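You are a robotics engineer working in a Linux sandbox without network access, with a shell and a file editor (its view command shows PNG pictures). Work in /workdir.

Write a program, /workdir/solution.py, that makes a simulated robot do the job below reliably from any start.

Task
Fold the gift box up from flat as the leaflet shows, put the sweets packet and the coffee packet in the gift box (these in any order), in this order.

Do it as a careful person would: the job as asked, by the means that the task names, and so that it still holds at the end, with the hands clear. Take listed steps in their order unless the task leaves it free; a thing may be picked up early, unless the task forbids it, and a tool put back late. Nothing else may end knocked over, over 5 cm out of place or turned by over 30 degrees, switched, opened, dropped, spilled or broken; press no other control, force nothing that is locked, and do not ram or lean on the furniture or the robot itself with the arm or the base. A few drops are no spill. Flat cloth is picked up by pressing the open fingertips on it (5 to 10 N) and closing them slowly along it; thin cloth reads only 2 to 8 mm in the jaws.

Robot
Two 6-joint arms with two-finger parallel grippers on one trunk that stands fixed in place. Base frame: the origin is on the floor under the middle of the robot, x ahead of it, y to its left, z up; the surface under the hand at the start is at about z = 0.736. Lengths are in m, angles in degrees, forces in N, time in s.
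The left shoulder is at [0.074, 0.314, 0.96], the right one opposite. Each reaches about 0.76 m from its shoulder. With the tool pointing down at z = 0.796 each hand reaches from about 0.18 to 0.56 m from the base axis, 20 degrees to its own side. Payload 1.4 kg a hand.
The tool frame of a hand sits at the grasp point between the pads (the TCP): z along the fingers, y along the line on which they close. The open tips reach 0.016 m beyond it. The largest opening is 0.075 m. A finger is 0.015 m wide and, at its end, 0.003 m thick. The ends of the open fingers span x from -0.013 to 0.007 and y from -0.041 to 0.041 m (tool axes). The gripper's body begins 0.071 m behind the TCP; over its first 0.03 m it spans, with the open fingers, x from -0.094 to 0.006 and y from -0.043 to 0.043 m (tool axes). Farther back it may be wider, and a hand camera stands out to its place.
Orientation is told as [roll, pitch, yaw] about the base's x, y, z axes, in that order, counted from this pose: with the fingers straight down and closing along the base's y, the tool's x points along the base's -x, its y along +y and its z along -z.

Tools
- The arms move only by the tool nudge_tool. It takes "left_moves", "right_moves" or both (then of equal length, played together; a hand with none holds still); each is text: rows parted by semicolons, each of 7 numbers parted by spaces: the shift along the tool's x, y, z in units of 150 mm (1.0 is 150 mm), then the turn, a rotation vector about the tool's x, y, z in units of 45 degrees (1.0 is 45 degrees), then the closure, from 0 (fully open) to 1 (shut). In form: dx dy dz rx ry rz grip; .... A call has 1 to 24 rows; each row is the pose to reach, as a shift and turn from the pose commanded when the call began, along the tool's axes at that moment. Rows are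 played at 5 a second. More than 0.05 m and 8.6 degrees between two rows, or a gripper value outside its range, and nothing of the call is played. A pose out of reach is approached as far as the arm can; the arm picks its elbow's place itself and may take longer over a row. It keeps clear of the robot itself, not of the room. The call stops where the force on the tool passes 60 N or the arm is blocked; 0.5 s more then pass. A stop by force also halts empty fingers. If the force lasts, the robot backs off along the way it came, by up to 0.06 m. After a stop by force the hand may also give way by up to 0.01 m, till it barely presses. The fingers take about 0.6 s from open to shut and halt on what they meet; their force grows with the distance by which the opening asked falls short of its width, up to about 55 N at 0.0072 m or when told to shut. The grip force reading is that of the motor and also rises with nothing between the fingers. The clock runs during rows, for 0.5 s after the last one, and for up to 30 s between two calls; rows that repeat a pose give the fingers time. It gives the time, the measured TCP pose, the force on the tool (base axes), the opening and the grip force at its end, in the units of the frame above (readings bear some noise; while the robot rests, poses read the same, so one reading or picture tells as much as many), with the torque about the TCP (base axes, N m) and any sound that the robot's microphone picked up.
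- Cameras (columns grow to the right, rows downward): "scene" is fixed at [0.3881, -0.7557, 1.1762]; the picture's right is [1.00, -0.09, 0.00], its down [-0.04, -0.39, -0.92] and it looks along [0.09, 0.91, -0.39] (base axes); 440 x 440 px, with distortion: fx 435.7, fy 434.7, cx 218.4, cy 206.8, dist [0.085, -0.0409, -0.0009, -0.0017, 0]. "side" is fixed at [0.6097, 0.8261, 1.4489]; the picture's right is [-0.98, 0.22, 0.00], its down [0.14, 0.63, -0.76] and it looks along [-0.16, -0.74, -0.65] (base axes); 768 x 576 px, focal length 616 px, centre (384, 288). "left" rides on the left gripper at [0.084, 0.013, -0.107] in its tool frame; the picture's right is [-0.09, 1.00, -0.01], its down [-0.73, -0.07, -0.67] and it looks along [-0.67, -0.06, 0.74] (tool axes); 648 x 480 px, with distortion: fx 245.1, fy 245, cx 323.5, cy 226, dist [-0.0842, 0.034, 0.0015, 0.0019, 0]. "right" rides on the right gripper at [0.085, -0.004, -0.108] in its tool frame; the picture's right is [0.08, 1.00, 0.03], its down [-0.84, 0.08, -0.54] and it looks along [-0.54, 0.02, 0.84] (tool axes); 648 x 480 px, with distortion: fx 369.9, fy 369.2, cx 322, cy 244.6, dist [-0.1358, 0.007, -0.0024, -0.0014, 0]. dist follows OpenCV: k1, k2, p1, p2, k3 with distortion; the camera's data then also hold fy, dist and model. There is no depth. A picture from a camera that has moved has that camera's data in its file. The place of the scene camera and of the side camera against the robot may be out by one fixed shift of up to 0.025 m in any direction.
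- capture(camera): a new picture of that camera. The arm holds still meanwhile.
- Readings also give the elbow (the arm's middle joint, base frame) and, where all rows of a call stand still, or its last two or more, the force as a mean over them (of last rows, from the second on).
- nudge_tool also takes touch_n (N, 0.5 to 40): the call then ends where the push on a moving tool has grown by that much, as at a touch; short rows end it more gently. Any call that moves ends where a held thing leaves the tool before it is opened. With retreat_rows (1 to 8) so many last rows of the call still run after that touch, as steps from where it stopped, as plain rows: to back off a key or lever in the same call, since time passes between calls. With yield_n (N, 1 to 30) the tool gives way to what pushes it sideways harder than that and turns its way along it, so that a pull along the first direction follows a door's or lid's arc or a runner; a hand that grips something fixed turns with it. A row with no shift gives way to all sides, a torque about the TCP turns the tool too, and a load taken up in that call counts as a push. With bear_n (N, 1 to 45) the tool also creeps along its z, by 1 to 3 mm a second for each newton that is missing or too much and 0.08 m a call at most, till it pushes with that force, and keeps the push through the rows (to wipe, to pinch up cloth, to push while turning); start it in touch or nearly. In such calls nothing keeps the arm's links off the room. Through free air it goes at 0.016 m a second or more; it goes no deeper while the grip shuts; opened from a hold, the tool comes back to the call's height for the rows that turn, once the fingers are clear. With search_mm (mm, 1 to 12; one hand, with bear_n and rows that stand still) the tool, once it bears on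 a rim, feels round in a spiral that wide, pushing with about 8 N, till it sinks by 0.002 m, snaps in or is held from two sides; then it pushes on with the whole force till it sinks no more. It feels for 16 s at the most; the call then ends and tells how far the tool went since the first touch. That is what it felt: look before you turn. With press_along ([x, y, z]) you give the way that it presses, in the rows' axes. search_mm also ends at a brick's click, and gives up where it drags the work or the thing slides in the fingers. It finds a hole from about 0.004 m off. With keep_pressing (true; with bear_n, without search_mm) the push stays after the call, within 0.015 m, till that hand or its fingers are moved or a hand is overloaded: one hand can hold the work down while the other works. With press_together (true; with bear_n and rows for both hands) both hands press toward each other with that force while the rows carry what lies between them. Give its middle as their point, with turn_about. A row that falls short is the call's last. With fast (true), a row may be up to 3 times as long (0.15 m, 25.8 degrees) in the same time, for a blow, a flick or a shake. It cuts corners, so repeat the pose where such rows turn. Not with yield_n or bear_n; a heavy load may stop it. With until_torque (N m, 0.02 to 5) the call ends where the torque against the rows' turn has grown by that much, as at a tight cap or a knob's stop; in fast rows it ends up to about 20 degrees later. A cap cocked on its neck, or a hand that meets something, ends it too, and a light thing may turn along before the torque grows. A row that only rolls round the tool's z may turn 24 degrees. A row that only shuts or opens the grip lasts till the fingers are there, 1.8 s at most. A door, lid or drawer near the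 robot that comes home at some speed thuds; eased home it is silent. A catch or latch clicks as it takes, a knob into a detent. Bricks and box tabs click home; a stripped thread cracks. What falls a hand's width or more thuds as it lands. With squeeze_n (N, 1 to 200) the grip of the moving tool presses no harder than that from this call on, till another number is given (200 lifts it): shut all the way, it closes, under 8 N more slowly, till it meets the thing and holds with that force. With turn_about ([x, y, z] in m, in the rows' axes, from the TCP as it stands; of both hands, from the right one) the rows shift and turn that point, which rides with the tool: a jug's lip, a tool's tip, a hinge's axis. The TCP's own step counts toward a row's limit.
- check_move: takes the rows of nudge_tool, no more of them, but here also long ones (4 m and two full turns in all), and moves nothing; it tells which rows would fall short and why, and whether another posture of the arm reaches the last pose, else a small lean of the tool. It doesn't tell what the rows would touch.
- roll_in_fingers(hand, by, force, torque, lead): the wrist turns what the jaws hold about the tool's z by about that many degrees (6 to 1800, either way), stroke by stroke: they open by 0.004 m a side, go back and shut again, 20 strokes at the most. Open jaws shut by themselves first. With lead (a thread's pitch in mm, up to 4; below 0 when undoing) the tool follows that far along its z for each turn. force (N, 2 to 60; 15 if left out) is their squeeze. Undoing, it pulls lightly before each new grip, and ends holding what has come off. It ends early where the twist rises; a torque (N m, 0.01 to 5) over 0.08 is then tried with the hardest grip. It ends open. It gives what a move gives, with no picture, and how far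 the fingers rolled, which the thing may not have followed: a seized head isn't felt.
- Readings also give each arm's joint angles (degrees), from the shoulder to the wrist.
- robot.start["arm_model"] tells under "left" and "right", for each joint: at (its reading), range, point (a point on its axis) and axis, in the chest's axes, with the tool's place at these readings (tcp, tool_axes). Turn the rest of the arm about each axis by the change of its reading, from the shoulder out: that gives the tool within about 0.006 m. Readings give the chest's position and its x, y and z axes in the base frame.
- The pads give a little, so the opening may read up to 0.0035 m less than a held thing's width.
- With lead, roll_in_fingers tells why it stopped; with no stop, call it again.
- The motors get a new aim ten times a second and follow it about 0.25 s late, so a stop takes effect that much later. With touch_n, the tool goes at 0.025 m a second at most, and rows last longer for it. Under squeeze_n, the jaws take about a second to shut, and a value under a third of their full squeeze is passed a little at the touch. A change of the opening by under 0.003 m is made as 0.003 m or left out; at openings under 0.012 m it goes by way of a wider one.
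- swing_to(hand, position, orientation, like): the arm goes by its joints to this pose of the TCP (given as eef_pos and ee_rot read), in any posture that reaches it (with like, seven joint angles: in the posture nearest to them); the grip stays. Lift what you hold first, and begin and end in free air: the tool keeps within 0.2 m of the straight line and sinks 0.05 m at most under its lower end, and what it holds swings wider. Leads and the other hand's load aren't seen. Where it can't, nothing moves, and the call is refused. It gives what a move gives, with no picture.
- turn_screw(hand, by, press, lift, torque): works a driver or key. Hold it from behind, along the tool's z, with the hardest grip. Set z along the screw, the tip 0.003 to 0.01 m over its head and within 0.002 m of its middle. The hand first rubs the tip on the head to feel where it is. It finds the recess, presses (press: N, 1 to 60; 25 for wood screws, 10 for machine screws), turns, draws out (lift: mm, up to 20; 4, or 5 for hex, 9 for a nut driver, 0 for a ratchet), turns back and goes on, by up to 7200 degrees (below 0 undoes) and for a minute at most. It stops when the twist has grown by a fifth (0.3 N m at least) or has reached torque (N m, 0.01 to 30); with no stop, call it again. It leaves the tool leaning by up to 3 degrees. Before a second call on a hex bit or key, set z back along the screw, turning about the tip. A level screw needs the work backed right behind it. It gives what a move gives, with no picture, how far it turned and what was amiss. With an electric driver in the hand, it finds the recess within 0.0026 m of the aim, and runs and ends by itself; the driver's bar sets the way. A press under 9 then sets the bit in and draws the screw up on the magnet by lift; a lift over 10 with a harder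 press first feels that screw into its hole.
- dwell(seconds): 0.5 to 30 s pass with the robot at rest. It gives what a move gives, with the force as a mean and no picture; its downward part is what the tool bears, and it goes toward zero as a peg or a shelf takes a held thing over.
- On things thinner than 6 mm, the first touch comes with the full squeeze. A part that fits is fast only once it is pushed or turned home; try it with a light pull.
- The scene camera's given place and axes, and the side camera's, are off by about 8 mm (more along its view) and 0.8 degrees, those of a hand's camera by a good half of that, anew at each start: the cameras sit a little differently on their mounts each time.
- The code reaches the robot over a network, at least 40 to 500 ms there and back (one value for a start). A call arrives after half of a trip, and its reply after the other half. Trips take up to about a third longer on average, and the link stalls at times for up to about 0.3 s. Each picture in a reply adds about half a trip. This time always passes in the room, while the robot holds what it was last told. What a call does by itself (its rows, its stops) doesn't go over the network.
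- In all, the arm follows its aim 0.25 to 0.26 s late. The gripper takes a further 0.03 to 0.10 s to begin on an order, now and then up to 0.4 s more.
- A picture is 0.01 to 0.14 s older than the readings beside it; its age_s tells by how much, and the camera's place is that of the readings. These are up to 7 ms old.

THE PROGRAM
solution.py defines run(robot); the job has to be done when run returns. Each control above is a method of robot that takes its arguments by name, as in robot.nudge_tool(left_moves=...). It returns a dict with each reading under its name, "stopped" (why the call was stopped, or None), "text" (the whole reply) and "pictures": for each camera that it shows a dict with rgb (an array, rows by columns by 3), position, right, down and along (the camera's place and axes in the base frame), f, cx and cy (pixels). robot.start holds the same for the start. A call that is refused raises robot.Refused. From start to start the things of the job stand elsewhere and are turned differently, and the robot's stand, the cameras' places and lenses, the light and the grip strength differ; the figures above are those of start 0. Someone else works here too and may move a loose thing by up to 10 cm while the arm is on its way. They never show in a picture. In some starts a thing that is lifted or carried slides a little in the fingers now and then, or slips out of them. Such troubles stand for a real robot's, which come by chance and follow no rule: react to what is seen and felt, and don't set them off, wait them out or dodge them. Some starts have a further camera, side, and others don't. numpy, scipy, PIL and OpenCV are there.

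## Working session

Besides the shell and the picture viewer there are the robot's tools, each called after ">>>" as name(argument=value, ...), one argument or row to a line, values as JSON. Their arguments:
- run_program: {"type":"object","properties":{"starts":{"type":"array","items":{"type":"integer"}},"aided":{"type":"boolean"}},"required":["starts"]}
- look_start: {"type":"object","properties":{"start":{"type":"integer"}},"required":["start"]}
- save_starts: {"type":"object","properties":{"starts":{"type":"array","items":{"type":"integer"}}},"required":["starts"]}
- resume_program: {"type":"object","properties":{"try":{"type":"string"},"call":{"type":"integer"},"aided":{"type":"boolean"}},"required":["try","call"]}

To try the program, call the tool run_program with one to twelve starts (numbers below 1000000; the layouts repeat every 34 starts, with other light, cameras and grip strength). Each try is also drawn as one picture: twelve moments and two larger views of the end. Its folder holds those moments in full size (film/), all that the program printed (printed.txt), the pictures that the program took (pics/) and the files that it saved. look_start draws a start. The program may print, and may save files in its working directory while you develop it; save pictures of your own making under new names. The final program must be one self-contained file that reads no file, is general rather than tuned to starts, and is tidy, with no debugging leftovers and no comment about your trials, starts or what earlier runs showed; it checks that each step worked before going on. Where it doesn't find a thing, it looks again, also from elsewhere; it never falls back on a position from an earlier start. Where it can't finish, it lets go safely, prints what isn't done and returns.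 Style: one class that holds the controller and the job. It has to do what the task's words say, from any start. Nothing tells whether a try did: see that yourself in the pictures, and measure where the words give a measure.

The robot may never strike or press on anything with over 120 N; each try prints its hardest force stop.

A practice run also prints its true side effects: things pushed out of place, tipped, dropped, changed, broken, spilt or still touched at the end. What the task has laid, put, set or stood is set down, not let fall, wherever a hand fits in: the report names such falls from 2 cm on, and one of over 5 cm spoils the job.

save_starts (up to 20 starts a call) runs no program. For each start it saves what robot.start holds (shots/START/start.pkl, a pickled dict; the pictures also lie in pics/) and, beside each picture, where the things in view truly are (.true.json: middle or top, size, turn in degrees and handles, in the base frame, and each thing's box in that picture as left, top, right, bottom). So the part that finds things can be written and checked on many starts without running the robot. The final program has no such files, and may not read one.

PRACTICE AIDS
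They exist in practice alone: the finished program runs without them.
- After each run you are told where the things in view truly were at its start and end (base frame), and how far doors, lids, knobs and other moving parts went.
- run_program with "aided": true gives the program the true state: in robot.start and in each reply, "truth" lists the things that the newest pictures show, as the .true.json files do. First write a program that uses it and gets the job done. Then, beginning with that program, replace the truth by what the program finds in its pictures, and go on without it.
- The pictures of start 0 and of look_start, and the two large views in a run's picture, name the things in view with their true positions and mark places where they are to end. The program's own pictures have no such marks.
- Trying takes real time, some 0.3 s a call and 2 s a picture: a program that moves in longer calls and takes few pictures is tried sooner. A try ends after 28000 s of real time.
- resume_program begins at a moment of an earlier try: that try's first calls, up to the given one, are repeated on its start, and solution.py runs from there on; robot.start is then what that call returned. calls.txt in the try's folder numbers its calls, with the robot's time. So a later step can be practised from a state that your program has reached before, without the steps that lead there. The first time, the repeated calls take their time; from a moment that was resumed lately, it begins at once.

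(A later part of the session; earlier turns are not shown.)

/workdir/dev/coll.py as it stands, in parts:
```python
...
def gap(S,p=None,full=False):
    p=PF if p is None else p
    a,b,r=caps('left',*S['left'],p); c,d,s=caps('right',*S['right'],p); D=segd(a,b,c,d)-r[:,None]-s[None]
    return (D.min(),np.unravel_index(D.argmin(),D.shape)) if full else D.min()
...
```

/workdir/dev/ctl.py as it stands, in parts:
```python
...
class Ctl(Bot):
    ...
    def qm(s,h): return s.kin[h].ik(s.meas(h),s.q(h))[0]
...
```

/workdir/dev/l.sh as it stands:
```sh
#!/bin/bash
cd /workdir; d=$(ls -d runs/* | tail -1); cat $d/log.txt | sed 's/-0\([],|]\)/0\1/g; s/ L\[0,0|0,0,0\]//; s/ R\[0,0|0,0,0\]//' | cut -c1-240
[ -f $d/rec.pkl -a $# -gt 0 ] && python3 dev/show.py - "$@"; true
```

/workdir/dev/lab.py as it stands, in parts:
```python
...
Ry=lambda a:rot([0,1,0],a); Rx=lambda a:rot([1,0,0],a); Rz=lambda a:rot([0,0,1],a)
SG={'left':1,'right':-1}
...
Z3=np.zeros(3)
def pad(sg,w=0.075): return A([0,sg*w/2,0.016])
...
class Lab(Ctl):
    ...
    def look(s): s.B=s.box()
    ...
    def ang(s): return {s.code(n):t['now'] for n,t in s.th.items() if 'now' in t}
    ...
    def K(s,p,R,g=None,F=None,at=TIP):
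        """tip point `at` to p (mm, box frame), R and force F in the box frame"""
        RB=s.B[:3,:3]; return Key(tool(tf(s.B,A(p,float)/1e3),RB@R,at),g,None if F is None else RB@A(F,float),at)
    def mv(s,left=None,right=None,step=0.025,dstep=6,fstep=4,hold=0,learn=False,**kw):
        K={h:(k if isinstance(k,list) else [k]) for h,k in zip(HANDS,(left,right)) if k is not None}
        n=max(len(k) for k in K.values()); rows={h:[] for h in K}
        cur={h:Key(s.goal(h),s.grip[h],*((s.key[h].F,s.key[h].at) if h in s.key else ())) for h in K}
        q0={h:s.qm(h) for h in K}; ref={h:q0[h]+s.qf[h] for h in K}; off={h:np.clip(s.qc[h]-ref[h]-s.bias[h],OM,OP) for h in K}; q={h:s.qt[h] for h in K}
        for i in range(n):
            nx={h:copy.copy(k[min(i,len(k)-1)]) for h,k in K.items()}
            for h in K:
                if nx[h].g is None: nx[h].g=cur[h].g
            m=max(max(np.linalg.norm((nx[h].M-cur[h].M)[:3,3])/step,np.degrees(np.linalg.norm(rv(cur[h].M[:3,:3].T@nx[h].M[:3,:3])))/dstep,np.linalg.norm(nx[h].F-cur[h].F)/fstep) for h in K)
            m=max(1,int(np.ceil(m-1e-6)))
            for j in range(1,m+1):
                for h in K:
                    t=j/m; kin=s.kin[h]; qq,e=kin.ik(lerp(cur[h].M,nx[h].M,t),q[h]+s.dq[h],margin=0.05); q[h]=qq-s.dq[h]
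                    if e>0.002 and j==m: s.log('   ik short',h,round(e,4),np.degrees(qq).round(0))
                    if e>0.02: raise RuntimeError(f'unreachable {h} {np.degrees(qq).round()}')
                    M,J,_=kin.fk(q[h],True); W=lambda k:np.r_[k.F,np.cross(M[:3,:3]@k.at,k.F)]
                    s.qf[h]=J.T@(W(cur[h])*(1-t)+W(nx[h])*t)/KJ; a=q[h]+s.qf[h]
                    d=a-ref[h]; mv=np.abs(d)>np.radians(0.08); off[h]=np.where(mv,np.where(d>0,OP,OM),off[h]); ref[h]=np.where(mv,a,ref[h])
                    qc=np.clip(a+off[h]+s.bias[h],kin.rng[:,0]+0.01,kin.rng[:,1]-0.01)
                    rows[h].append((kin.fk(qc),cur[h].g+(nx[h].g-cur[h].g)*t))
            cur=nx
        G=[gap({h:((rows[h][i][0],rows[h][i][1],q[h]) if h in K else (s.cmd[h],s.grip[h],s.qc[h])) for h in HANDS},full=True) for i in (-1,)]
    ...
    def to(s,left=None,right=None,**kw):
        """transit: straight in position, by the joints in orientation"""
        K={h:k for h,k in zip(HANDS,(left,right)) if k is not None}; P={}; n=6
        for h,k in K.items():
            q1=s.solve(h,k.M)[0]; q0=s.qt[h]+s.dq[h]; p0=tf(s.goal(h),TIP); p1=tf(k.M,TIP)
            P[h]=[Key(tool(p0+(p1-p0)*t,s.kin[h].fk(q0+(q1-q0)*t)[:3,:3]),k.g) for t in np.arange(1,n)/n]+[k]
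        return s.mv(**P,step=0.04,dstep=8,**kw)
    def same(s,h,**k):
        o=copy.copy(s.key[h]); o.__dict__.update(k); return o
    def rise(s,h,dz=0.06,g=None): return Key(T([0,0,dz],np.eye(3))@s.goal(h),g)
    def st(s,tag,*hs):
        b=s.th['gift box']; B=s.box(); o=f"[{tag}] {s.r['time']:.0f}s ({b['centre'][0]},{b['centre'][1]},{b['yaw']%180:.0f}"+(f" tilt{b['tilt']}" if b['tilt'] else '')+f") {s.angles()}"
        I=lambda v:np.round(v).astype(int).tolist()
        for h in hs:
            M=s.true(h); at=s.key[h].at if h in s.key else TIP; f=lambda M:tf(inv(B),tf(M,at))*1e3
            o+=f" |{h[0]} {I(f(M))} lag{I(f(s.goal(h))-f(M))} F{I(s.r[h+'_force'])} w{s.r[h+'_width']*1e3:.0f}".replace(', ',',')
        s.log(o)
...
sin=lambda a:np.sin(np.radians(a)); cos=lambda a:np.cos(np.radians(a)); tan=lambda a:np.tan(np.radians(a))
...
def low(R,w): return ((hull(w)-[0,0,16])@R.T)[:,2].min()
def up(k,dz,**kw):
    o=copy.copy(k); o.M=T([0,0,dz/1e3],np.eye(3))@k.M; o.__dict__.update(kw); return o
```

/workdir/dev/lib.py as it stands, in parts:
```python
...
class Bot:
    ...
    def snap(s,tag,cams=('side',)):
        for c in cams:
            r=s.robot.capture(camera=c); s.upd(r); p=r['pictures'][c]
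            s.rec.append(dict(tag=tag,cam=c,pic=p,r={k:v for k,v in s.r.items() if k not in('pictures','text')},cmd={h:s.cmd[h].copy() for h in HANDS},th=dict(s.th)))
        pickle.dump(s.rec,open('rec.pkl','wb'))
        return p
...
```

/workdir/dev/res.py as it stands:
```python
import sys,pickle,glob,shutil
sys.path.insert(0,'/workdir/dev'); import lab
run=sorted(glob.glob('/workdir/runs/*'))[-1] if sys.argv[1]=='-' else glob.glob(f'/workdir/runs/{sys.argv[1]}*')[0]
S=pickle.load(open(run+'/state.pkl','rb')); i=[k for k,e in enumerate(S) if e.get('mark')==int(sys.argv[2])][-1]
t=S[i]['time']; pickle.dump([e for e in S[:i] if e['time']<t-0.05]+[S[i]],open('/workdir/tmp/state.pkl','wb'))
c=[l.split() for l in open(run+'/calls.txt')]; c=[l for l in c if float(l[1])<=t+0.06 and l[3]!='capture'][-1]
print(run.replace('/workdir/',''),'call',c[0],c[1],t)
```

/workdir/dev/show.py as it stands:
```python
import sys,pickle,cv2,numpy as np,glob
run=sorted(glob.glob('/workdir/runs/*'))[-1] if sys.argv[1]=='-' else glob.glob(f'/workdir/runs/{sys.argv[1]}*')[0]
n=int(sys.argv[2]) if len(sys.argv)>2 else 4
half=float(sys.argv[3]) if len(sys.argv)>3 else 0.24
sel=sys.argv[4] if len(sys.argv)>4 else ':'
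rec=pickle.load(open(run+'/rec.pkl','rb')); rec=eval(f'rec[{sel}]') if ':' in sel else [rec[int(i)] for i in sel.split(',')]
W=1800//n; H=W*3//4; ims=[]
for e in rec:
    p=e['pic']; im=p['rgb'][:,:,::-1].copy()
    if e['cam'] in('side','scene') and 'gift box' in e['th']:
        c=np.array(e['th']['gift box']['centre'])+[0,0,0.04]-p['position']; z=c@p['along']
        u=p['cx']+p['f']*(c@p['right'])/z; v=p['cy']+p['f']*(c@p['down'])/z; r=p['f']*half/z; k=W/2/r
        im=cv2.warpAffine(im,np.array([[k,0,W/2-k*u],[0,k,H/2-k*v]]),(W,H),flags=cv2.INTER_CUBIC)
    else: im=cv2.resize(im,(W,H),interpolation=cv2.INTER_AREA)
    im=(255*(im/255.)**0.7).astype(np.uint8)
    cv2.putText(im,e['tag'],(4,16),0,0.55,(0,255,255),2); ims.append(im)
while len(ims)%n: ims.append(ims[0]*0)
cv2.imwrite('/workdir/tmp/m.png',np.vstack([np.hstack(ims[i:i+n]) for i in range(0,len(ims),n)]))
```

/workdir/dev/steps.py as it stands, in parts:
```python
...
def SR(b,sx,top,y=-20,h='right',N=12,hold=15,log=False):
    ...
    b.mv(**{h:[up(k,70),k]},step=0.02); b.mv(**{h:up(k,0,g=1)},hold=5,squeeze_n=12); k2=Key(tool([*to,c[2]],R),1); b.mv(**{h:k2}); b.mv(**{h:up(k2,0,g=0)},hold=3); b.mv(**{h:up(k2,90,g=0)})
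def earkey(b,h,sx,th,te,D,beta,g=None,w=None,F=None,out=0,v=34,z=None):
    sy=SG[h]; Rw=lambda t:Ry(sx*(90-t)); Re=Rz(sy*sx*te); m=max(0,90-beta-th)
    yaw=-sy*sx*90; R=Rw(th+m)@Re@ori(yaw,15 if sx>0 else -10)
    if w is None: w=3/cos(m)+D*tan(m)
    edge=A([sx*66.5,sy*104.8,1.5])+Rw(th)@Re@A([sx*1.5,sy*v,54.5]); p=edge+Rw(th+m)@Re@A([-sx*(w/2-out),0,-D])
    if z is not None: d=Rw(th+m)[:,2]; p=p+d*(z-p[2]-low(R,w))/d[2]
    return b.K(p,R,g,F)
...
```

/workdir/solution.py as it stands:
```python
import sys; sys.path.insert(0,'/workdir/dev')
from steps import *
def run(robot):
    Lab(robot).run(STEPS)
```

View /workdir/tmp/m.png

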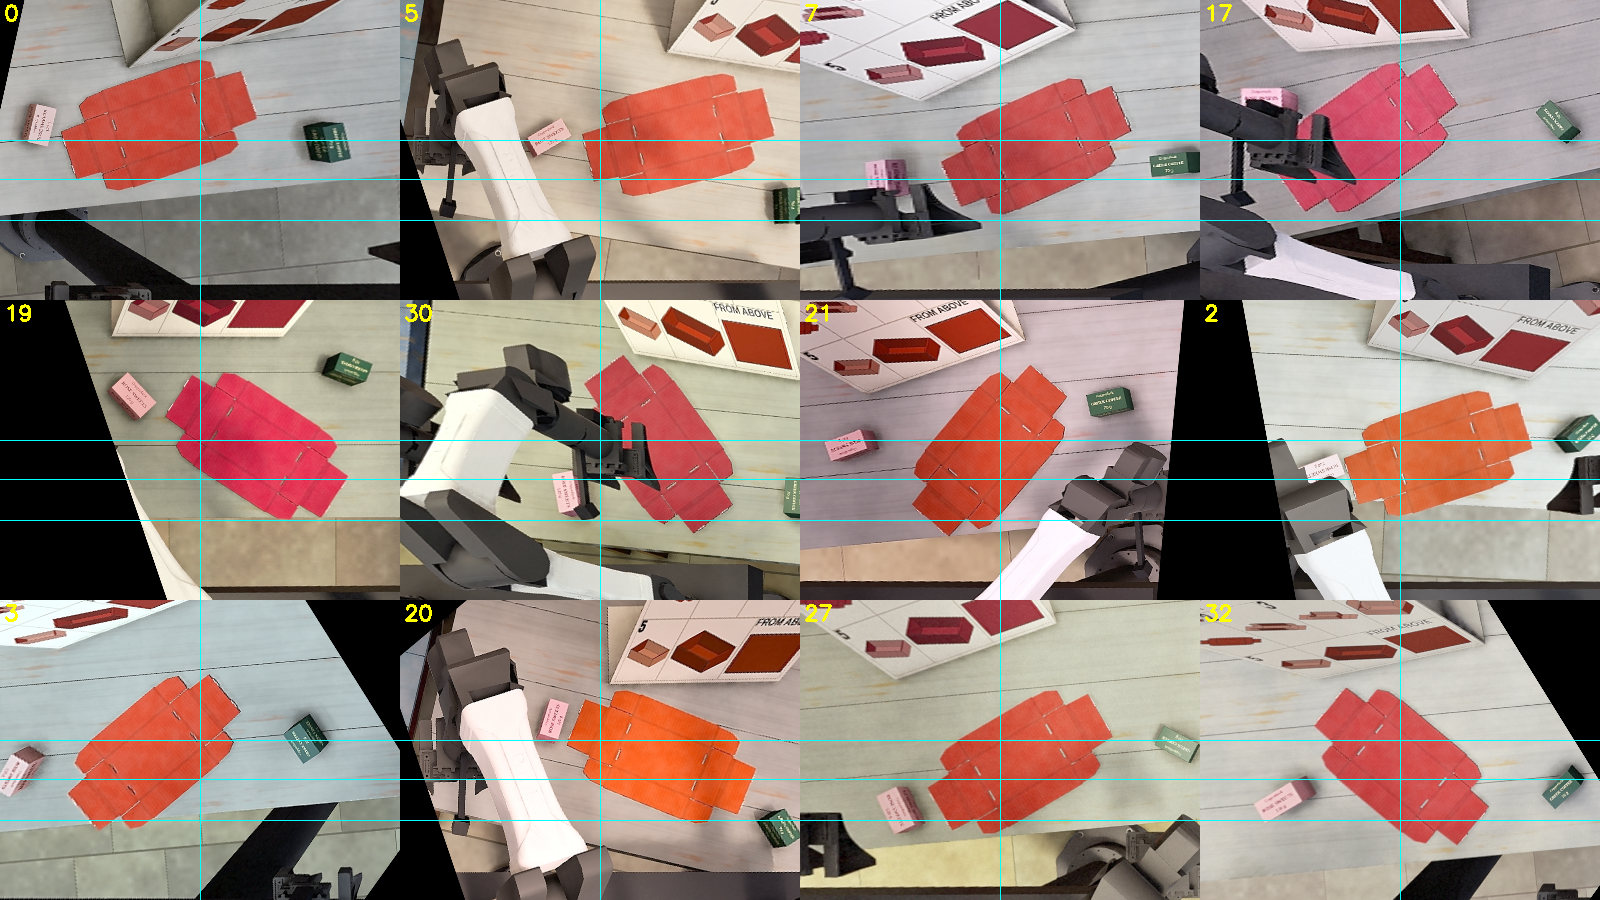

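```bash
cd /workdir
python3 - <<'EOF'
s=open('dev/steps.py').read()
i=s.index('def earkey')
s=s[:i]+'''def wallkey(b,h,sx,y,th,D,beta,g=None,w=None,F=None,out=0,z=None,pitch=20):
    sy=SG[h]; Rw=lambda t:Ry(sx*(90-t)); m=max(0,90-beta-th); R=Rw(th+m)@ori(-sy*90,pitch)
    if w is None: w=3/cos(m)+D*tan(m)
    p=A([sx*66.5,y,1.5])+Rw(th)@A([sx*1.5,0,58.5])+Rw(th+m)@A([-sx*(w/2-out),0,-D])
    if z is not None: d=Rw(th+m)[:,2]; p=p+d*(z-p[2]-low(R,w))/d[2]
    return b.K(p,R,g,F)
def wedge(b,h,sx,beta=8):
    b.look(); a=b.ang()['NF'[sx>0]]; D=min(30,(58.5*sin(a)-3)/cos(beta)); m=lambda k,**kw:b.mv(**{h:k},**kw); y=SG[h]*75
    w=D*tan(90-beta-a)+3/cos(90-beta-a); wo=min(75,w+16); k=lambda th,**kw:wallkey(b,h,sx,y,th,D,beta,**kw); o=lambda z,**kw:k(a,w=wo,out=7,z=z,**kw)
    b.to(**{h:up(o(0),70,g=1-wo/75)}); m(o(10),step=0.012,learn=True); m(o(0,F=(0,0,-3)),step=0.005,hold=2); b.st('down',h)
    m(k(a,g=1,z=0,F=(0,0,-3)),hold=4,squeeze_n=12); b.st('sq',h)
    for t0,t1 in((a,30),(30,50),(50,90-beta)): m([k(t) for t in np.linspace(t0,t1,6)],step=0.004); b.st(f'{t1}',h)
    if b.r[h+'_width']<0.001: raise RuntimeError('missed')
    m([k(t,F=(0,0,-5)) for t in np.linspace(90-beta,122,7)],hold=18,squeeze_n=40); b.st('110',h); b.snap('110',['scene'])
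    m([k(t,F=(0,0,-5)) for t in np.linspace(122,82,6)]); b.st('80',h)
def ear(b,h,sx):
    b.look(); sy=SG[h]; th=b.ang()['NF'[sx>0]]; Rw=Ry(sx*(90-th)); R=ori(-sy*(75 if sx>0 else 0),15)
    k=lambda te,F=None:b.K(A([sx*66.5,sy*104.8,1.5])+Rw@Rz(sy*sx*te)@A([sx*7,sy*40,36]),R,1,F)
    b.to(**{h:up(k(-25),60)}); b.mv(**{h:k(-25)},learn=True); b.mv(**{h:[k(t) for t in range(-15,136,10)]},hold=18); b.st('ear',*HANDS); b.snap('ear',['scene'])
    b.mv(**{h:[k(t) for t in range(125,25,-15)]+[up(k(30),60)]}); b.st('rel')
def wall(b,sx):
    wedge(b,'right',sx); ear(b,'left',sx); b.look(); th=b.ang()['NF'[sx>0]]; k=lambda h,t=th,**kw:wallkey(b,h,sx,SG[h]*75,t,25,40,**kw)
    b.to(left=up(k('left'),50,g=0.5)); b.mv(left=k('left'),learn=True); b.mv(left=k('left',t=82,g=1,F=(0,0,-5)),hold=4,squeeze_n=40)
    b.mv(right=b.same('right',g=0.6,F=Z3),hold=2); b.mv(right=b.rise('right',0.06)); ear(b,'right',sx)
    b.mv(left=k('left',t=65)); b.mv(left=k('left',t=65,g=0.3),hold=2); b.mv(left=b.rise('left',0.07)); b.st('done'); b.snap('rel',['scene'])
def near(b): wall(b,-1)
def far(b): wall(b,1)
STEPS=[cal,drag,cracks,aside,near,far]
'''
open('dev/steps.py','w').write(s)
EOF
sed -i "s/th=b.ang()\['NF'\[sx>0\]\]/th=max(75,b.ang()['NF'[sx>0]])/g" dev/steps.py; python3 dev/dry.py - | awk 'NR<30'
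```

```text
resumed 101.6 101.6
== 3 aside
== 4 near
== 5 far
   ik short left 0.0029 [ 23.  78.  27.  85.  61. -63.]
   ik short left 0.0029 [ 23.  78.  27.  85.  61. -63.]
   ik short left 0.0035 [ 23.  66.  35.  85.  62. -61.]
```

>>> resume_program(
  try="runs/023_start4",
  call=57,
  aided=true,
)

```text
start 4: the program crashed; ended at 127 s after 12 calls; force stops 0; side effects: none; picture: runs/028_start4/film.png
truly, at the start (base frame, m): gift box middle [0.407, -0.094, 0.732], turned -87.0 degrees; sweets packet middle [0.253, 0.223, 0.745], turned -95.0 degrees; gift box inside top [0.411, -0.094, 0.734], turned -87.0 degrees; coffee packet middle [0.424, -0.394, 0.749], turned 28.0 degrees; gift box left front ear middle [0.306, 0.036, 0.732], turned to 0.0 degrees (shut 90.0, open 0.0); gift box left outer wall middle [0.4, 0.044, 0.732], turned to 0.0 degrees (shut 90.0, open 0.0); gift box left wall top middle [0.398, 0.076, 0.732], turned to 0.0 degrees (shut 90.0, open 0.0); gift box left inner wall middle [0.397, 0.108, 0.732], turned to 0.0 degrees (shut 90.0, open 0.0); gift box front wall middle [0.311, -0.099, 0.732], turned to 0.0 degrees (shut 90.0, open 0.0); gift box right front ear middle [0.319, -0.233, 0.732], turned to 0.0 degrees (shut 90.0, open 0.0); gift box right wall top middle [0.415, -0.263, 0.732], turned to 0.0 degrees (shut 90.0, open 0.0); gift box left back ear middle [0.494, 0.045, 0.732], turned to 0.0 degrees (shut 90.0, open 0.0); gift box right outer wall middle [0.414, -0.231, 0.732], turned to 0.0 degrees (shut 90.0, open 0.0); gift box right inner wall middle [0.417, -0.295, 0.732], turned to 0.0 degrees (shut 90.0, open 0.0); gift box back wall middle [0.502, -0.089, 0.732], turned to 0.0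 degrees (shut 90.0, open 0.0); gift box right back ear middle [0.508, -0.224, 0.732], turned to 0.0 degrees (shut 90.0, open 0.0)
truly, at the end (base frame, m): gift box middle [0.405, -0.002, 0.732], turned -86.0 degrees; sweets packet middle [0.335, 0.421, 0.745], turned -95.0 degrees; gift box inside top [0.409, -0.001, 0.734], turned -86.0 degrees; coffee packet middle [0.424, -0.394, 0.749], turned 28.0 degrees; gift box right front ear middle [0.322, -0.143, 0.739], turned to 0.0 degrees (shut 90.0, open 0.0); gift box front wall middle [0.311, -0.009, 0.739], turned to 14.1 degrees (shut 90.0, open 0.0); gift box right outer wall middle [0.415, -0.139, 0.732], turned to 0.0 degrees (shut 90.0, open 0.0); gift box right wall top middle [0.418, -0.171, 0.732], turned to -0.0 degrees (shut 90.0, open 0.0); gift box right inner wall middle [0.42, -0.203, 0.732], turned to -0.0 degrees (shut 90.0, open 0.0); gift box right back ear middle [0.508, -0.129, 0.739], turned to -0.0 degrees (shut 90.0, open 0.0); gift box back wall middle [0.5, 0.005, 0.739], turned to 14.4 degrees (shut 90.0, open 0.0); gift box left front ear middle [0.302, 0.126, 0.739], turned to 0.0 degrees (shut 90.0, open 0.0); gift box left outer wall middle [0.395, 0.136, 0.732], turned to 0.0 degrees (shut 90.0, open 0.0); gift box left inner wall middle [0.391, 0.2, 0.732], turned to -0.0 degrees (shut 90.0, open 0.0); gift box left wall top middle [0.393, 0.168, 0.732], turned to -0.0 degrees (shut 90.0, open 0.0); gift box left back ear middle [0.489, 0.14, 0.739], turned to 0.0 degrees (shut 90.0, open 0.0)
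truly, parts that move: gift box left front ear turns from 90 (shut) to 0 (open) degrees: 0 at the start, 0 to 0 on the way, 0 at the end; gift box left outer wall turns from 90 (shut) to 0 (open) degrees: 0 at the start, 0 to 0.1 on the way, 0 at the end; gift box left wall top turns from 90 (shut) to 0 (open) degrees: 0 at the start, 0 to 0 on the way, -0 at the end; gift box left inner wall turns from 90 (shut) to 0 (open) degrees: 0 at the start, 0 to 0 on the way, -0 at the end; gift box front wall turns from 90 (shut) to 0 (open) degrees: 0 at the start, 0 to 15.7 on the way, 14.1 at the end; gift box right front ear turns from 90 (shut) to 0 (open) degrees: 0 at the start, 0 to 0 on the way, 0 at the end; gift box right wall top turns from 90 (shut) to 0 (open) degrees: 0 at the start, 0 to 0 on the way, -0 at the end; gift box left back ear turns from 90 (shut) to 0 (open) degrees: 0 at the start, 0 to 0 on the way, 0 at the end
Traceback (most recent call last):
  File "solution.py", line 4, in run
    Lab(robot).run(STEPS)
    ~~~~~~~~~~~~~~^^^^^^^
  File "/workdir/dev/lab.py", line 122, in run
    f=steps[s.step]; s.log('==',s.step,f.__name__); s.look(); f(s); s.step+=1; s.keep(s.step)
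                                                              ~^^^
  File "/workdir/dev/steps.py", line 50, in near
    def near(b): wall(b,-1)
                 ~~~~^^^^^^
  File "/workdir/dev/steps.py", line 46, in wall
    wedge(b,'right',sx); ear(b,'left',sx); b.look(); th=max(75,b.ang()['NF'[sx>0]]); k=lambda h,t=th,**kw:wallkey(b,h,sx,SG[h]*75,t,25,40,**kw)
    ~~~~~^^^^^^^^^^^^^^
  File "/workdir/dev/steps.py", line 37, in wedge
    if b.r[h+'_width']<0.001: raise RuntimeError('missed')
                              ^^^^^^^^^^^^^^^^^^^^^^^^^^^^
RuntimeError: missed
```

```bash
cd /workdir; dev/l.sh 4 0.2
```

```text
resumed 101.6 101.6
== 3 aside
== 4 near
[down] 119s (0.39,-0.006,92) W[16,14] |r [-105,-82,7] lag[3,7,-1] F[-1,-2,15] w54
[sq] 120s (0.385,-0.009,90 tilt4) W[13,14] R[0,0|1,0,0] |r [-104,-80,6] lag[9,5,-1] F[-2,-3,15] w42
[30] 122s (0.398,-0.004,93) W[14,14] |r [-113,-77,19] lag[-2,1,-1] F[2,-1,-5] w23
[50] 124s (0.405,-0.002,94) W[14,14] |r [-113,-73,34] lag[-2,-1,0] F[-2,1,-4] w0
[82] 127s (0.405,-0.002,94) W[14,14] |r [-89,-76,46] lag[-2,0,0] F[-5,-2,0] w0
```

```bash
cd /workdir; python3 - <<'EOF'
s=open('dev/steps.py').read()
i=s.index('def wedge'); j=s.index('def ear(')
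s=s[:i]+'''def wedge(b,h,sx,beta=8):
    b.look(); a=b.ang()['NF'[sx>0]]; D=min(30,(58.5*sin(a)-2)/cos(beta)); m=lambda k,**kw:b.mv(**{h:k},**kw); y=SG[h]*75
    W=lambda t:D*tan(90-beta-t)+3/cos(90-beta-t); wo=min(75,W(a)+24); k=lambda th,**kw:wallkey(b,h,sx,y,th,D,beta,**kw); o=lambda z,out=7,**kw:k(a,w=wo,out=out,z=z,**kw)
    b.to(**{h:up(o(0),70,g=1-wo/75)}); m(o(10),step=0.012,learn=True); m([o(1),o(1,-4)],step=0.005,hold=2); b.st('down',h); b.look()
    m(k(a,g=1,z=1),hold=4,squeeze_n=20); b.st('sq',h)
    t=np.arange(a,90-beta,0.25); u=np.cumsum(np.maximum(-np.gradient(W(t))/2,0.25/4)); ts=np.interp(np.arange(1,u[-1]+1),u,t)
    for c in np.array_split(ts,3): m([k(t) for t in c]); b.st(f'{c[-1]:.0f}',h)
    if b.r[h+'_width']<0.001: m(b.rise(h,0.03,g=0)); return False
    m([k(t,F=(0,0,-5)) for t in np.linspace(90-beta,122,7)],hold=18,squeeze_n=40); b.st('110',h); b.snap('110',['scene'])
    m([k(t,F=(0,0,-5)) for t in np.linspace(122,82,6)]); b.st('80',h); return True
'''+s[j:]
s=s.replace("    wedge(b,'right',sx); ear(","    if not wedge(b,'right',sx):\n        SR(b,sx,28,y=-60); assert wedge(b,'right',sx)\n    ear(")
open('dev/steps.py','w').write(s)
EOF
python3 dev/res.py 028 4; python3 dev/dry.py - | awk 'NR<30'
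```

```text
runs/028_start4 call 62 113.4 113.4
resumed 113.4 113.4
== 4 near
== 5 far
   ik short left 0.0029 [ 23.  78.  27.  85.  61. -63.]
   ik short left 0.0029 [ 23.  78.  27.  85.  61. -63.]
   ik short left 0.0035 [ 23.  66.  35.  85.  62. -61.]
```

>>> resume_program(
  try="runs/028_start4",
  call=62,
  aided=true,
)

```text
start 4: the program crashed; ended at 146 s after 13 calls; force stops 0; side effects: giftbox front is still touched; picture: runs/029_start4/film.png
truly, at the start (base frame, m): gift box middle [0.407, -0.094, 0.732], turned -87.0 degrees; sweets packet middle [0.253, 0.223, 0.745], turned -95.0 degrees; gift box inside top [0.411, -0.094, 0.734], turned -87.0 degrees; coffee packet middle [0.424, -0.394, 0.749], turned 28.0 degrees; gift box left front ear middle [0.306, 0.036, 0.732], turned to 0.0 degrees (shut 90.0, open 0.0); gift box left outer wall middle [0.4, 0.044, 0.732], turned to 0.0 degrees (shut 90.0, open 0.0); gift box left wall top middle [0.398, 0.076, 0.732], turned to 0.0 degrees (shut 90.0, open 0.0); gift box left inner wall middle [0.397, 0.108, 0.732], turned to 0.0 degrees (shut 90.0, open 0.0); gift box front wall middle [0.311, -0.099, 0.732], turned to 0.0 degrees (shut 90.0, open 0.0); gift box right front ear middle [0.319, -0.233, 0.732], turned to 0.0 degrees (shut 90.0, open 0.0); gift box right wall top middle [0.415, -0.263, 0.732], turned to 0.0 degrees (shut 90.0, open 0.0); gift box left back ear middle [0.494, 0.045, 0.732], turned to 0.0 degrees (shut 90.0, open 0.0); gift box right outer wall middle [0.414, -0.231, 0.732], turned to 0.0 degrees (shut 90.0, open 0.0); gift box right inner wall middle [0.417, -0.295, 0.732], turned to 0.0 degrees (shut 90.0, open 0.0); gift box back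 wall middle [0.502, -0.089, 0.732], turned to 0.0 degrees (shut 90.0, open 0.0); gift box right back ear middle [0.508, -0.224, 0.732], turned to 0.0 degrees (shut 90.0, open 0.0)
truly, at the end (base frame, m): gift box middle [0.387, -0.005, 0.732], turned -88.0 degrees; sweets packet middle [0.335, 0.421, 0.745], turned -95.0 degrees; gift box inside top [0.391, -0.004, 0.734], turned -88.0 degrees; coffee packet middle [0.424, -0.394, 0.749], turned 28.0 degrees; gift box left front ear middle [0.312, 0.127, 0.76], turned to 0.0 degrees (shut 90.0, open 0.0); gift box right front ear middle [0.323, -0.142, 0.76], turned to 0.0 degrees (shut 90.0, open 0.0); gift box front wall middle [0.317, -0.007, 0.761], turned to 83.0 degrees (shut 90.0, open 0.0); gift box right outer wall middle [0.393, -0.142, 0.732], turned to 0.2 degrees (shut 90.0, open 0.0); gift box left outer wall middle [0.381, 0.133, 0.732], turned to 0.0 degrees (shut 90.0, open 0.0); gift box left wall top middle [0.38, 0.165, 0.732], turned to 0.0 degrees (shut 90.0, open 0.0); gift box right wall top middle [0.394, -0.174, 0.732], turned to -0.0 degrees (shut 90.0, open 0.0); gift box left inner wall middle [0.379, 0.197, 0.732], turned to -0.0 degrees (shut 90.0, open 0.0); gift box right inner wall middle [0.395, -0.206, 0.733], turned to -0.0 degrees (shut 90.0, open 0.0); gift box right back ear middle [0.486, -0.135, 0.739], turned to -0.0 degrees (shut 90.0, open 0.0); gift box back wall middle [0.482, -0.001, 0.74], turned to 14.6 degrees (shut 90.0, open 0.0); gift box left back ear middle [0.475, 0.134, 0.739], turned to 0.0 degrees (shut 90.0, open 0.0)
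truly, parts that move: gift box left front ear turns from 90 (shut) to 0 (open) degrees: 0 at the start, 0 to 0 on the way, 0 at the end; gift box left outer wall turns from 90 (shut) to 0 (open) degrees: 0 at the start, 0 to 0.1 on the way, 0 at the end; gift box left wall top turns from 90 (shut) to 0 (open) degrees: 0 at the start, 0 to 0 on the way, 0 at the end; gift box left inner wall turns from 90 (shut) to 0 (open) degrees: 0 at the start, 0 to 0 on the way, -0 at the end; gift box front wall turns from 90 (shut) to 0 (open) degrees: 0 at the start, 0 to 119.7 on the way, 83 at the end; gift box right front ear turns from 90 (shut) to 0 (open) degrees: 0 at the start, 0 to 0 on the way, 0 at the end; gift box right wall top turns from 90 (shut) to 0 (open) degrees: 0 at the start, 0 to 0 on the way, -0 at the end; gift box left back ear turns from 90 (shut) to 0 (open) degrees: 0 at the start, 0 to 0 on the way, 0 at the end
Traceback (most recent call last):
  File "solution.py", line 4, in run
    Lab(robot).run(STEPS)
    ~~~~~~~~~~~~~~^^^^^^^
  File "/workdir/dev/lab.py", line 122, in run
    f=steps[s.step]; s.log('==',s.step,f.__name__); s.look(); f(s); s.step+=1; s.keep(s.step)
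                                                              ~^^^
  File "/workdir/dev/steps.py", line 53, in near
    def near(b): wall(b,-1)
                 ~~~~^^^^^^
  File "/workdir/dev/steps.py", line 49, in wall
    ear(b,'left',sx); b.look(); th=max(75,b.ang()['NF'[sx>0]]); k=lambda h,t=th,**kw:wallkey(b,h,sx,SG[h]*75,t,25,40,**kw)
    ~~~^^^^^^^^^^^^^
  File "/workdir/dev/steps.py", line 44, in ear
    b.to(**{h:up(k(-25),60)}); b.mv(**{h:k(-25)},learn=True); b.mv(**{h:[k(t) for t in range(-15,136,10)]},hold=18); b.st('ear',*HANDS); b.snap('ear',['scene'])
                               ~~~~^^^^^^^^^^^^^^^^^^^^^^^^^
  File "/workdir/dev/lab.py", line 79, in mv
    if s.short: raise RuntimeError('short')
                ^^^^^^^^^^^^^^^^^^^^^^^^^^^
RuntimeError: short
```

```bash
cd /workdir; dev/l.sh 4 0.2
```

```text
resumed 113.4 113.4
== 4 near
[down] 120s (0.39,-0.006,92) W[16,14] |r [-94,-76,7] lag[8,1,1] F[-7,-3,7] w63
[sq] 122s (0.404,-0.004,91) W[22,14] |r [-105,-74,14] lag[-10,-4,-8] F[1,0,3] w29
[29] 124s (0.405,-0.004,91) W[34,14] |r [-105,-74,24] lag[-13,-5,-8] F[0,-2,-2] w20
[54] 127s (0.408,-0.002,90 tilt4) W[42,14] |r [-99,-76,41] lag[-11,-5,-6] F[-2,0,-3] w13
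[82] 129s (0.426,0.001,91 tilt7) W[44,14] |r [-96,-77,50] lag[-12,-5,-5] F[-6,-2,3] w11
[110] 136s (0.402,0.001,93) W[120,14] |r [-48,-80,41] lag[-8,-1,-2] F[-7,-1,6] w2
[80] 140s (0.387,-0.005,92) W[83,15] |r [-72,-76,48] lag[2,0,-3] F[4,0,6] w2
   !! left hand out of reach, approached as far as the arm can: row 3 (row 3: the arm would meet the robot's body; short by 0.006 m and 0.0 degrees)
```

```bash
cd /workdir; python3 - <<'EOF'
s=open('dev/steps.py').read()
s=s.replace("R=ori(-sy*(75 if sx>0 else 0),15)","R=ori(-sy*90,22)").replace("A([sx*7,sy*40,36])","A([sx*(5+8*abs(sin(te))),sy*40,38])")
s=s.replace("""    m([k(t,F=(0,0,-5)) for t in np.linspace(90-beta,122,7)],hold=18,squeeze_n=40); b.st('110',h); b.snap('110',['scene'])
    m([k(t,F=(0,0,-5)) for t in np.linspace(122,82,6)]); b.st('80',h); return True""",
"""    m([k(t,F=(0,0,-5)) for t in np.linspace(90-beta,100,4)],hold=3,squeeze_n=60); b.st('100',h); b.look()
    for t in(112,124,136,148): m(k(t,F=(0,0,-12)),dstep=4,hold=2); b.st(f'{t}',h)
    m(b.same(h),hold=15); b.snap('110',['scene'])
    m([k(t,F=(0,0,-5)) for t in np.linspace(148,82,9)]); b.st('80',h); return True""")
s=s.replace("hold=4,squeeze_n=20)","hold=4,squeeze_n=25)").replace("b.to(**{h:up(k(-25),60)})","b.to(**{h:up(k(-25),50)})")
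s=s.replace("for t in range(-15,136,10)]","for t in range(-15,156,10)]").replace("range(125,25,-15)","range(145,25,-15)")
s=s.replace("STEPS=[cal,drag,cracks,aside,near,far]","STEPS=[cal,drag,cracks,aside,near]")
open('dev/steps.py','w').write(s)
EOF
python3 dev/res.py 028 4; python3 dev/dry.py - | awk 'NR<30'
```

```text
runs/028_start4 call 62 113.4 113.4
resumed 113.4 113.4
== 4 near
   ik short right 0.005 [ 25.  68.  57.  85.  55. -67.]
   ik short right 0.0146 [ 23.  72.  54.  85.  51. -64.]
   ik short right 0.0146 [ 23.  72.  54.  85.  51. -64.]
   ik short right 0.0146 [ 23.  72.  54.  85.  51. -64.]
   ik short right 0.0081 [ 24.  69.  56.  85.  53. -66.]
```

>>> resume_program(
  try="runs/028_start4",
  call=62,
  aided=true,
)

```text
start 4: the program ran to its end; ended at 189 s after 36 calls; force stops 0; side effects: none; picture: runs/030_start4/film.png
truly, at the start (base frame, m): gift box middle [0.407, -0.094, 0.732], turned -87.0 degrees; sweets packet middle [0.253, 0.223, 0.745], turned -95.0 degrees; gift box inside top [0.411, -0.094, 0.734], turned -87.0 degrees; coffee packet middle [0.424, -0.394, 0.749], turned 28.0 degrees; gift box left front ear middle [0.306, 0.036, 0.732], turned to 0.0 degrees (shut 90.0, open 0.0); gift box left outer wall middle [0.4, 0.044, 0.732], turned to 0.0 degrees (shut 90.0, open 0.0); gift box left wall top middle [0.398, 0.076, 0.732], turned to 0.0 degrees (shut 90.0, open 0.0); gift box left inner wall middle [0.397, 0.108, 0.732], turned to 0.0 degrees (shut 90.0, open 0.0); gift box front wall middle [0.311, -0.099, 0.732], turned to 0.0 degrees (shut 90.0, open 0.0); gift box right front ear middle [0.319, -0.233, 0.732], turned to 0.0 degrees (shut 90.0, open 0.0); gift box right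 wall top middle [0.415, -0.263, 0.732], turned to 0.0 degrees (shut 90.0, open 0.0); gift box left back ear middle [0.494, 0.045, 0.732], turned to 0.0 degrees (shut 90.0, open 0.0); gift box right outer wall middle [0.414, -0.231, 0.732], turned to 0.0 degrees (shut 90.0, open 0.0); gift box right inner wall middle [0.417, -0.295, 0.732], turned to 0.0 degrees (shut 90.0, open 0.0); gift box back wall middle [0.502, -0.089, 0.732], turned to 0.0 degrees (shut 90.0, open 0.0); gift box right back ear middle [0.508, -0.224, 0.732], turned to 0.0 degrees (shut 90.0, open 0.0)
truly, at the end (base frame, m): gift box middle [0.405, -0.002, 0.732], turned -90.0 degrees; sweets packet middle [0.335, 0.421, 0.745], turned -95.0 degrees; gift box inside top [0.409, -0.002, 0.734], turned -90.0 degrees; coffee packet middle [0.424, -0.394, 0.749], turned 28.0 degrees; gift box left front ear middle [0.354, 0.102, 0.77], turned to 92.0 degrees (shut 90.0, open 0.0); gift box right front ear middle [0.355, -0.11, 0.77], turned to 83.0 degrees (shut 90.0, open 0.0); gift box front wall middle [0.327, -0.002, 0.759], turned to 65.4 degrees (shut 90.0, open 0.0); gift box right outer wall middle [0.406, -0.139, 0.732], turned to 0.1 degrees (shut 90.0, open 0.0); gift box right wall top middle [0.406, -0.171, 0.732], turned to -0.0 degrees (shut 90.0, open 0.0); gift box right inner wall middle [0.406, -0.203, 0.732], turned to -0.0 degrees (shut 90.0, open 0.0); gift box left outer wall middle [0.405, 0.136, 0.732], turned to 0.2 degrees (shut 90.0, open 0.0); gift box left wall top middle [0.405, 0.168, 0.732], turned to 0.1 degrees (shut 90.0, open 0.0); gift box right back ear middle [0.499, -0.136, 0.739], turned to -0.1 degrees (shut 90.0, open 0.0); gift box left inner wall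 middle [0.405, 0.2, 0.733], turned to 0.1 degrees (shut 90.0, open 0.0); gift box left back ear middle [0.498, 0.133, 0.739], turned to 0.0 degrees (shut 90.0, open 0.0); gift box back wall middle [0.5, -0.001, 0.74], turned to 14.6 degrees (shut 90.0, open 0.0)
truly, parts that move: gift box left front ear turns from 90 (shut) to 0 (open) degrees: 0 at the start, -1.9 to 159.7 on the way, 92 at the end; gift box left outer wall turns from 90 (shut) to 0 (open) degrees: 0 at the start, 0 to 0.3 on the way, 0.2 at the end; gift box left wall top turns from 90 (shut) to 0 (open) degrees: 0 at the start, 0 to 0.1 on the way, 0.1 at the end; gift box left inner wall turns from 90 (shut) to 0 (open) degrees: 0 at the start, 0 to 0.1 on the way, 0.1 at the end; gift box front wall turns from 90 (shut) to 0 (open) degrees: 0 at the start, 0 to 135.9 on the way, 65.4 at the end; gift box right front ear turns from 90 (shut) to 0 (open) degrees: 0 at the start, -1.9 to 145.2 on the way, 83 at the end; gift box right wall top turns from 90 (shut) to 0 (open) degrees: 0 at the start, 0 to 0 on the way, -0 at the end; gift box left back ear turns from 90 (shut) to 0 (open) degrees: 0 at the start, 0 to 0 on the way, 0 at the end
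```

```bash
cd /workdir; dev/l.sh 4 0.2
```

```text
resumed 113.4 113.4
== 4 near
[down] 119s (0.39,-0.006,92) W[16,14] |r [-95,-78,7] lag[9,3,1] F[-7,-3,7] w63
[sq] 121s (0.406,-0.003,91) W[23,14] |r [-106,-75,15] lag[-10,-5,-9] F[1,0,4] w26
[29] 124s (0.407,-0.003,90) W[36,14] |r [-104,-75,26] lag[-15,-7,-10] F[0,-2,-1] w17
[54] 126s (0.407,-0.001,90 tilt2) W[49,14] |r [-96,-76,43] lag[-13,-7,-8] F[-1,0,-3] w10
[82] 128s (0.417,0.002,92 tilt3) W[60,14] |r [-88,-78,50] lag[-11,-5,-5] F[-5,-2,3] w6
[100] 130s (0.406,0.004,93) W[97,15] |r [-63,-80,47] lag[-12,-3,-2] F[-6,-2,5] w2
[112] 132s (0.406,0.004,93) W[113,15] |r [-51,-80,42] lag[1,5,1] F[-6,-3,12] w2
[124] 134s (0.406,0.004,93) W[125,15] |r [-44,-81,37] lag[2,6,1] F[-7,-3,11] w2
   ik short right 0.0077 [ 25.  70.  51.  85.  54. -66.]
[136] 135s (0.41,0.002,90) W[130,15] |r [-39,-82,34] lag[5,9,-3] F[-5,-1,11] w2
   ik short right 0.0172 [ 23.  74.  48.  85.  51. -63.]
[148] 138s (0.423,-0.005,83) W[135,15] L[-1,0|0,0,0] R[-1,0|0,0,0] |r [-37,-81,30] lag[5,11,-9] F[-17,-8,18] w2
   ik short right 0.0172 [ 23.  74.  48.  85.  51. -63.]
   ik short right 0.0172 [ 23.  74.  48.  85.  51. -63.]
   ik short right 0.0107 [ 24.  71.  50.  85.  53. -65.]
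   ik short right 0.004 [ 26.  69.  52.  85.  56. -66.]
[80] 147s (0.398,0.004,93) W[84,15] L[-1,0|0,0,0] R[-1,0|0,0,0] |r [-72,-77,48] lag[7,2,-3] F[3,0,8] w2
[ear] 160s (0.414,0.002,91) W[81,15] L[159,0|0,0,0] R[-1,0|0,0,0] |l [-57,74,43] lag[-7,-1,-1] F[5,-2,-2] w0 |r [-75,-77,49] lag[-4,2,-3] F[1,0,3] w2
[rel] 163s (0.413,0.002,91) W[81,15] L[92,0|0,0,0] R[-1,0|0,0,0]
[ear] 182s (0.414,0.01,94) W[84,15] L[92,0|0,0,0] R[145,0|0,0,0] |l [-72,77,27] lag[2,-7,8] F[-3,3,3] w2 |r [-45,-78,46] lag[-10,1,-3] F[6,2,-2] w0
[rel] 185s (0.414,0.01,93) W[84,15] L[92,0|0,0,0] R[83,0|0,0,0]
[done] 189s (0.405,-0.002,90) W[65,15] L[92,0|0,0,0] R[83,0|0,0,0]
```

```bash
cd /workdir
python3 - <<'EOF'
s=open('dev/lab.py').read()
s=s.replace("if e>0.002 and j==m: s.log('   ik short',h,round(e,4),np.degrees(qq).round(0))","if e>worst[0]: worst=(round(e,4),h,np.degrees(qq).round(0))")
s=s.replace("        q0={h:s.qm(h) for h in K}; ref=","        worst=(0.002,); q0={h:s.qm(h) for h in K}; ref=")
s=s.replace("        G=[gap(","        if len(worst)>1: s.log('   ik short',*worst)\n        G=[gap(")
open('dev/lab.py','w').write(s)
s=open('dev/steps.py').read()
i=s.index("    m([k(t,F=(0,0,-5)) for t in np.linspace(90-beta,100,4)]"); j=s.index('def ear(')
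s=s[:i]+'''    m([k(t,F=(0,0,-5)) for t in np.linspace(90-beta,100,4)],hold=3,squeeze_n=60); b.st('100',h); b.look()
    over(b,h,sx,y,D,152); return True
def over(b,h,sx,y,D,top):
    m=lambda k,**kw:b.mv(**{h:k},**kw); sy=SG[h]; Rw=lambda t:Ry(sx*(90-t)); r=58.5-D
    m(wallkey(b,h,sx,y,124,D,40,F=(0,0,-8)),dstep=5); b.st('124',h)
    def k(th,tt,w,f=6): return b.K(A([sx*66.5,y,1.5])+Rw(th)@A([sx*1.5,0,r]),Rw(tt)@ori(-sy*90,20),1-w/75,(-sx*0.3*f,0,-f),at=pad(sx*sy,w))
    m([k(124+14*t,124-20*t,3+42*t) for t in np.linspace(0.1,1,10)]); b.st('open',h)
    m([k(138+(top-138)*t,104-9*t,45) for t in np.linspace(0.25,1,4)],hold=22); b.st('top',h); b.snap('top',['scene'])
    m([k(t,92,45,f) for t,f in ((140,4),(125,3),(110,1),(95,0),(75,0))]); m(b.rise(h,0.05)); b.st('rel')
'''+s[j:]
i=s.index('def wall(')
s=s[:i]+'''def wall(b,sx):
    if not wedge(b,'right',sx):
        SR(b,sx,28,y=-60); assert wedge(b,'right',sx)
def hold(b,h,sx,y=75,t=84):
    b.look(); th=b.ang()['NF'[sx>0]]; k=lambda t=th,**kw:wallkey(b,h,sx,SG[h]*y,t,24,10,w=3,**kw)
    b.to(**{h:up(k(),50,g=0.45)}); b.mv(**{h:k()},learn=True); b.mv(**{h:k(t,g=1,F=(0,0,-4))},hold=4,squeeze_n=40); b.st('hold',h)
def free(b,h):
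    b.mv(**{h:b.same(h,g=0.5,F=Z3)},hold=2); b.mv(**{h:b.rise(h,0.06)})
def ears(b,sx):
    for h,o in(HANDS,HANDS[::-1]):
        b.to(**{h:b.K((0,SG[h]*150,110),ori(-SG[h]*90,22))}); hold(b,o,sx); ear(b,h,sx); free(b,o)
    b.st('done'); b.snap('rel',['scene'])
def near(b): wall(b,-1)
def far(b): wall(b,1)
def ears1(b): ears(b,-1)
def ears2(b): ears(b,1)
STEPS=[cal,drag,cracks,aside,near,far,ears1,ears2]
'''
s=s.replace("hold=4,squeeze_n=25)","hold=4,squeeze_n=30)").replace("range(145,25,-15)]+[up(k(30),60)]","range(145,55,-15)]+[up(k(60),60)]")
s=s.replace("def hold(b,h,sx,y=75,t=84):\n    b.look(); th=b.ang()['NF'[sx>0]]","def hold(b,h,sx,y=75,t=84):\n    b.look(); th=max(70,b.ang()['NF'[sx>0]])")
open('dev/steps.py','w').write(s)
EOF
python3 dev/res.py 028 4; python3 dev/dry.py - | awk 'NR<30'
```

```text
runs/028_start4 call 62 113.4 113.4
    m([k(124+14*t,124-20*t,3+42*t) for t in np.linspace(0.1,1,10)]); b.st('open',h)
    ~^^^^^^^^^^^^^^^^^^^^^^^^^^^^^^^^^^^^^^^^^^^^^^^^^^^^^^^^^^^^^^
  File "/workdir/dev/steps.py", line 42, in <lambda>
    m=lambda k,**kw:b.mv(**{h:k},**kw); sy=SG[h]; Rw=lambda t:Ry(sx*(90-t)); r=58.5-D
                    ~~~~^^^^^^^^^^^^^^
  File "/workdir/dev/lab.py", line 61, in mv
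    if e>0.02: raise RuntimeError(f'unreachable {h} {np.degrees(qq).round()}')
               ^^^^^^^^^^^^^^^^^^^^^^^^^^^^^^^^^^^^^^^^^^^^^^^^^^^^^^^^^^^^^^^
RuntimeError: unreachable right [ 20.  95.  14.  72.  61. -64.]

resumed 113.4 113.4
== 4 near
```

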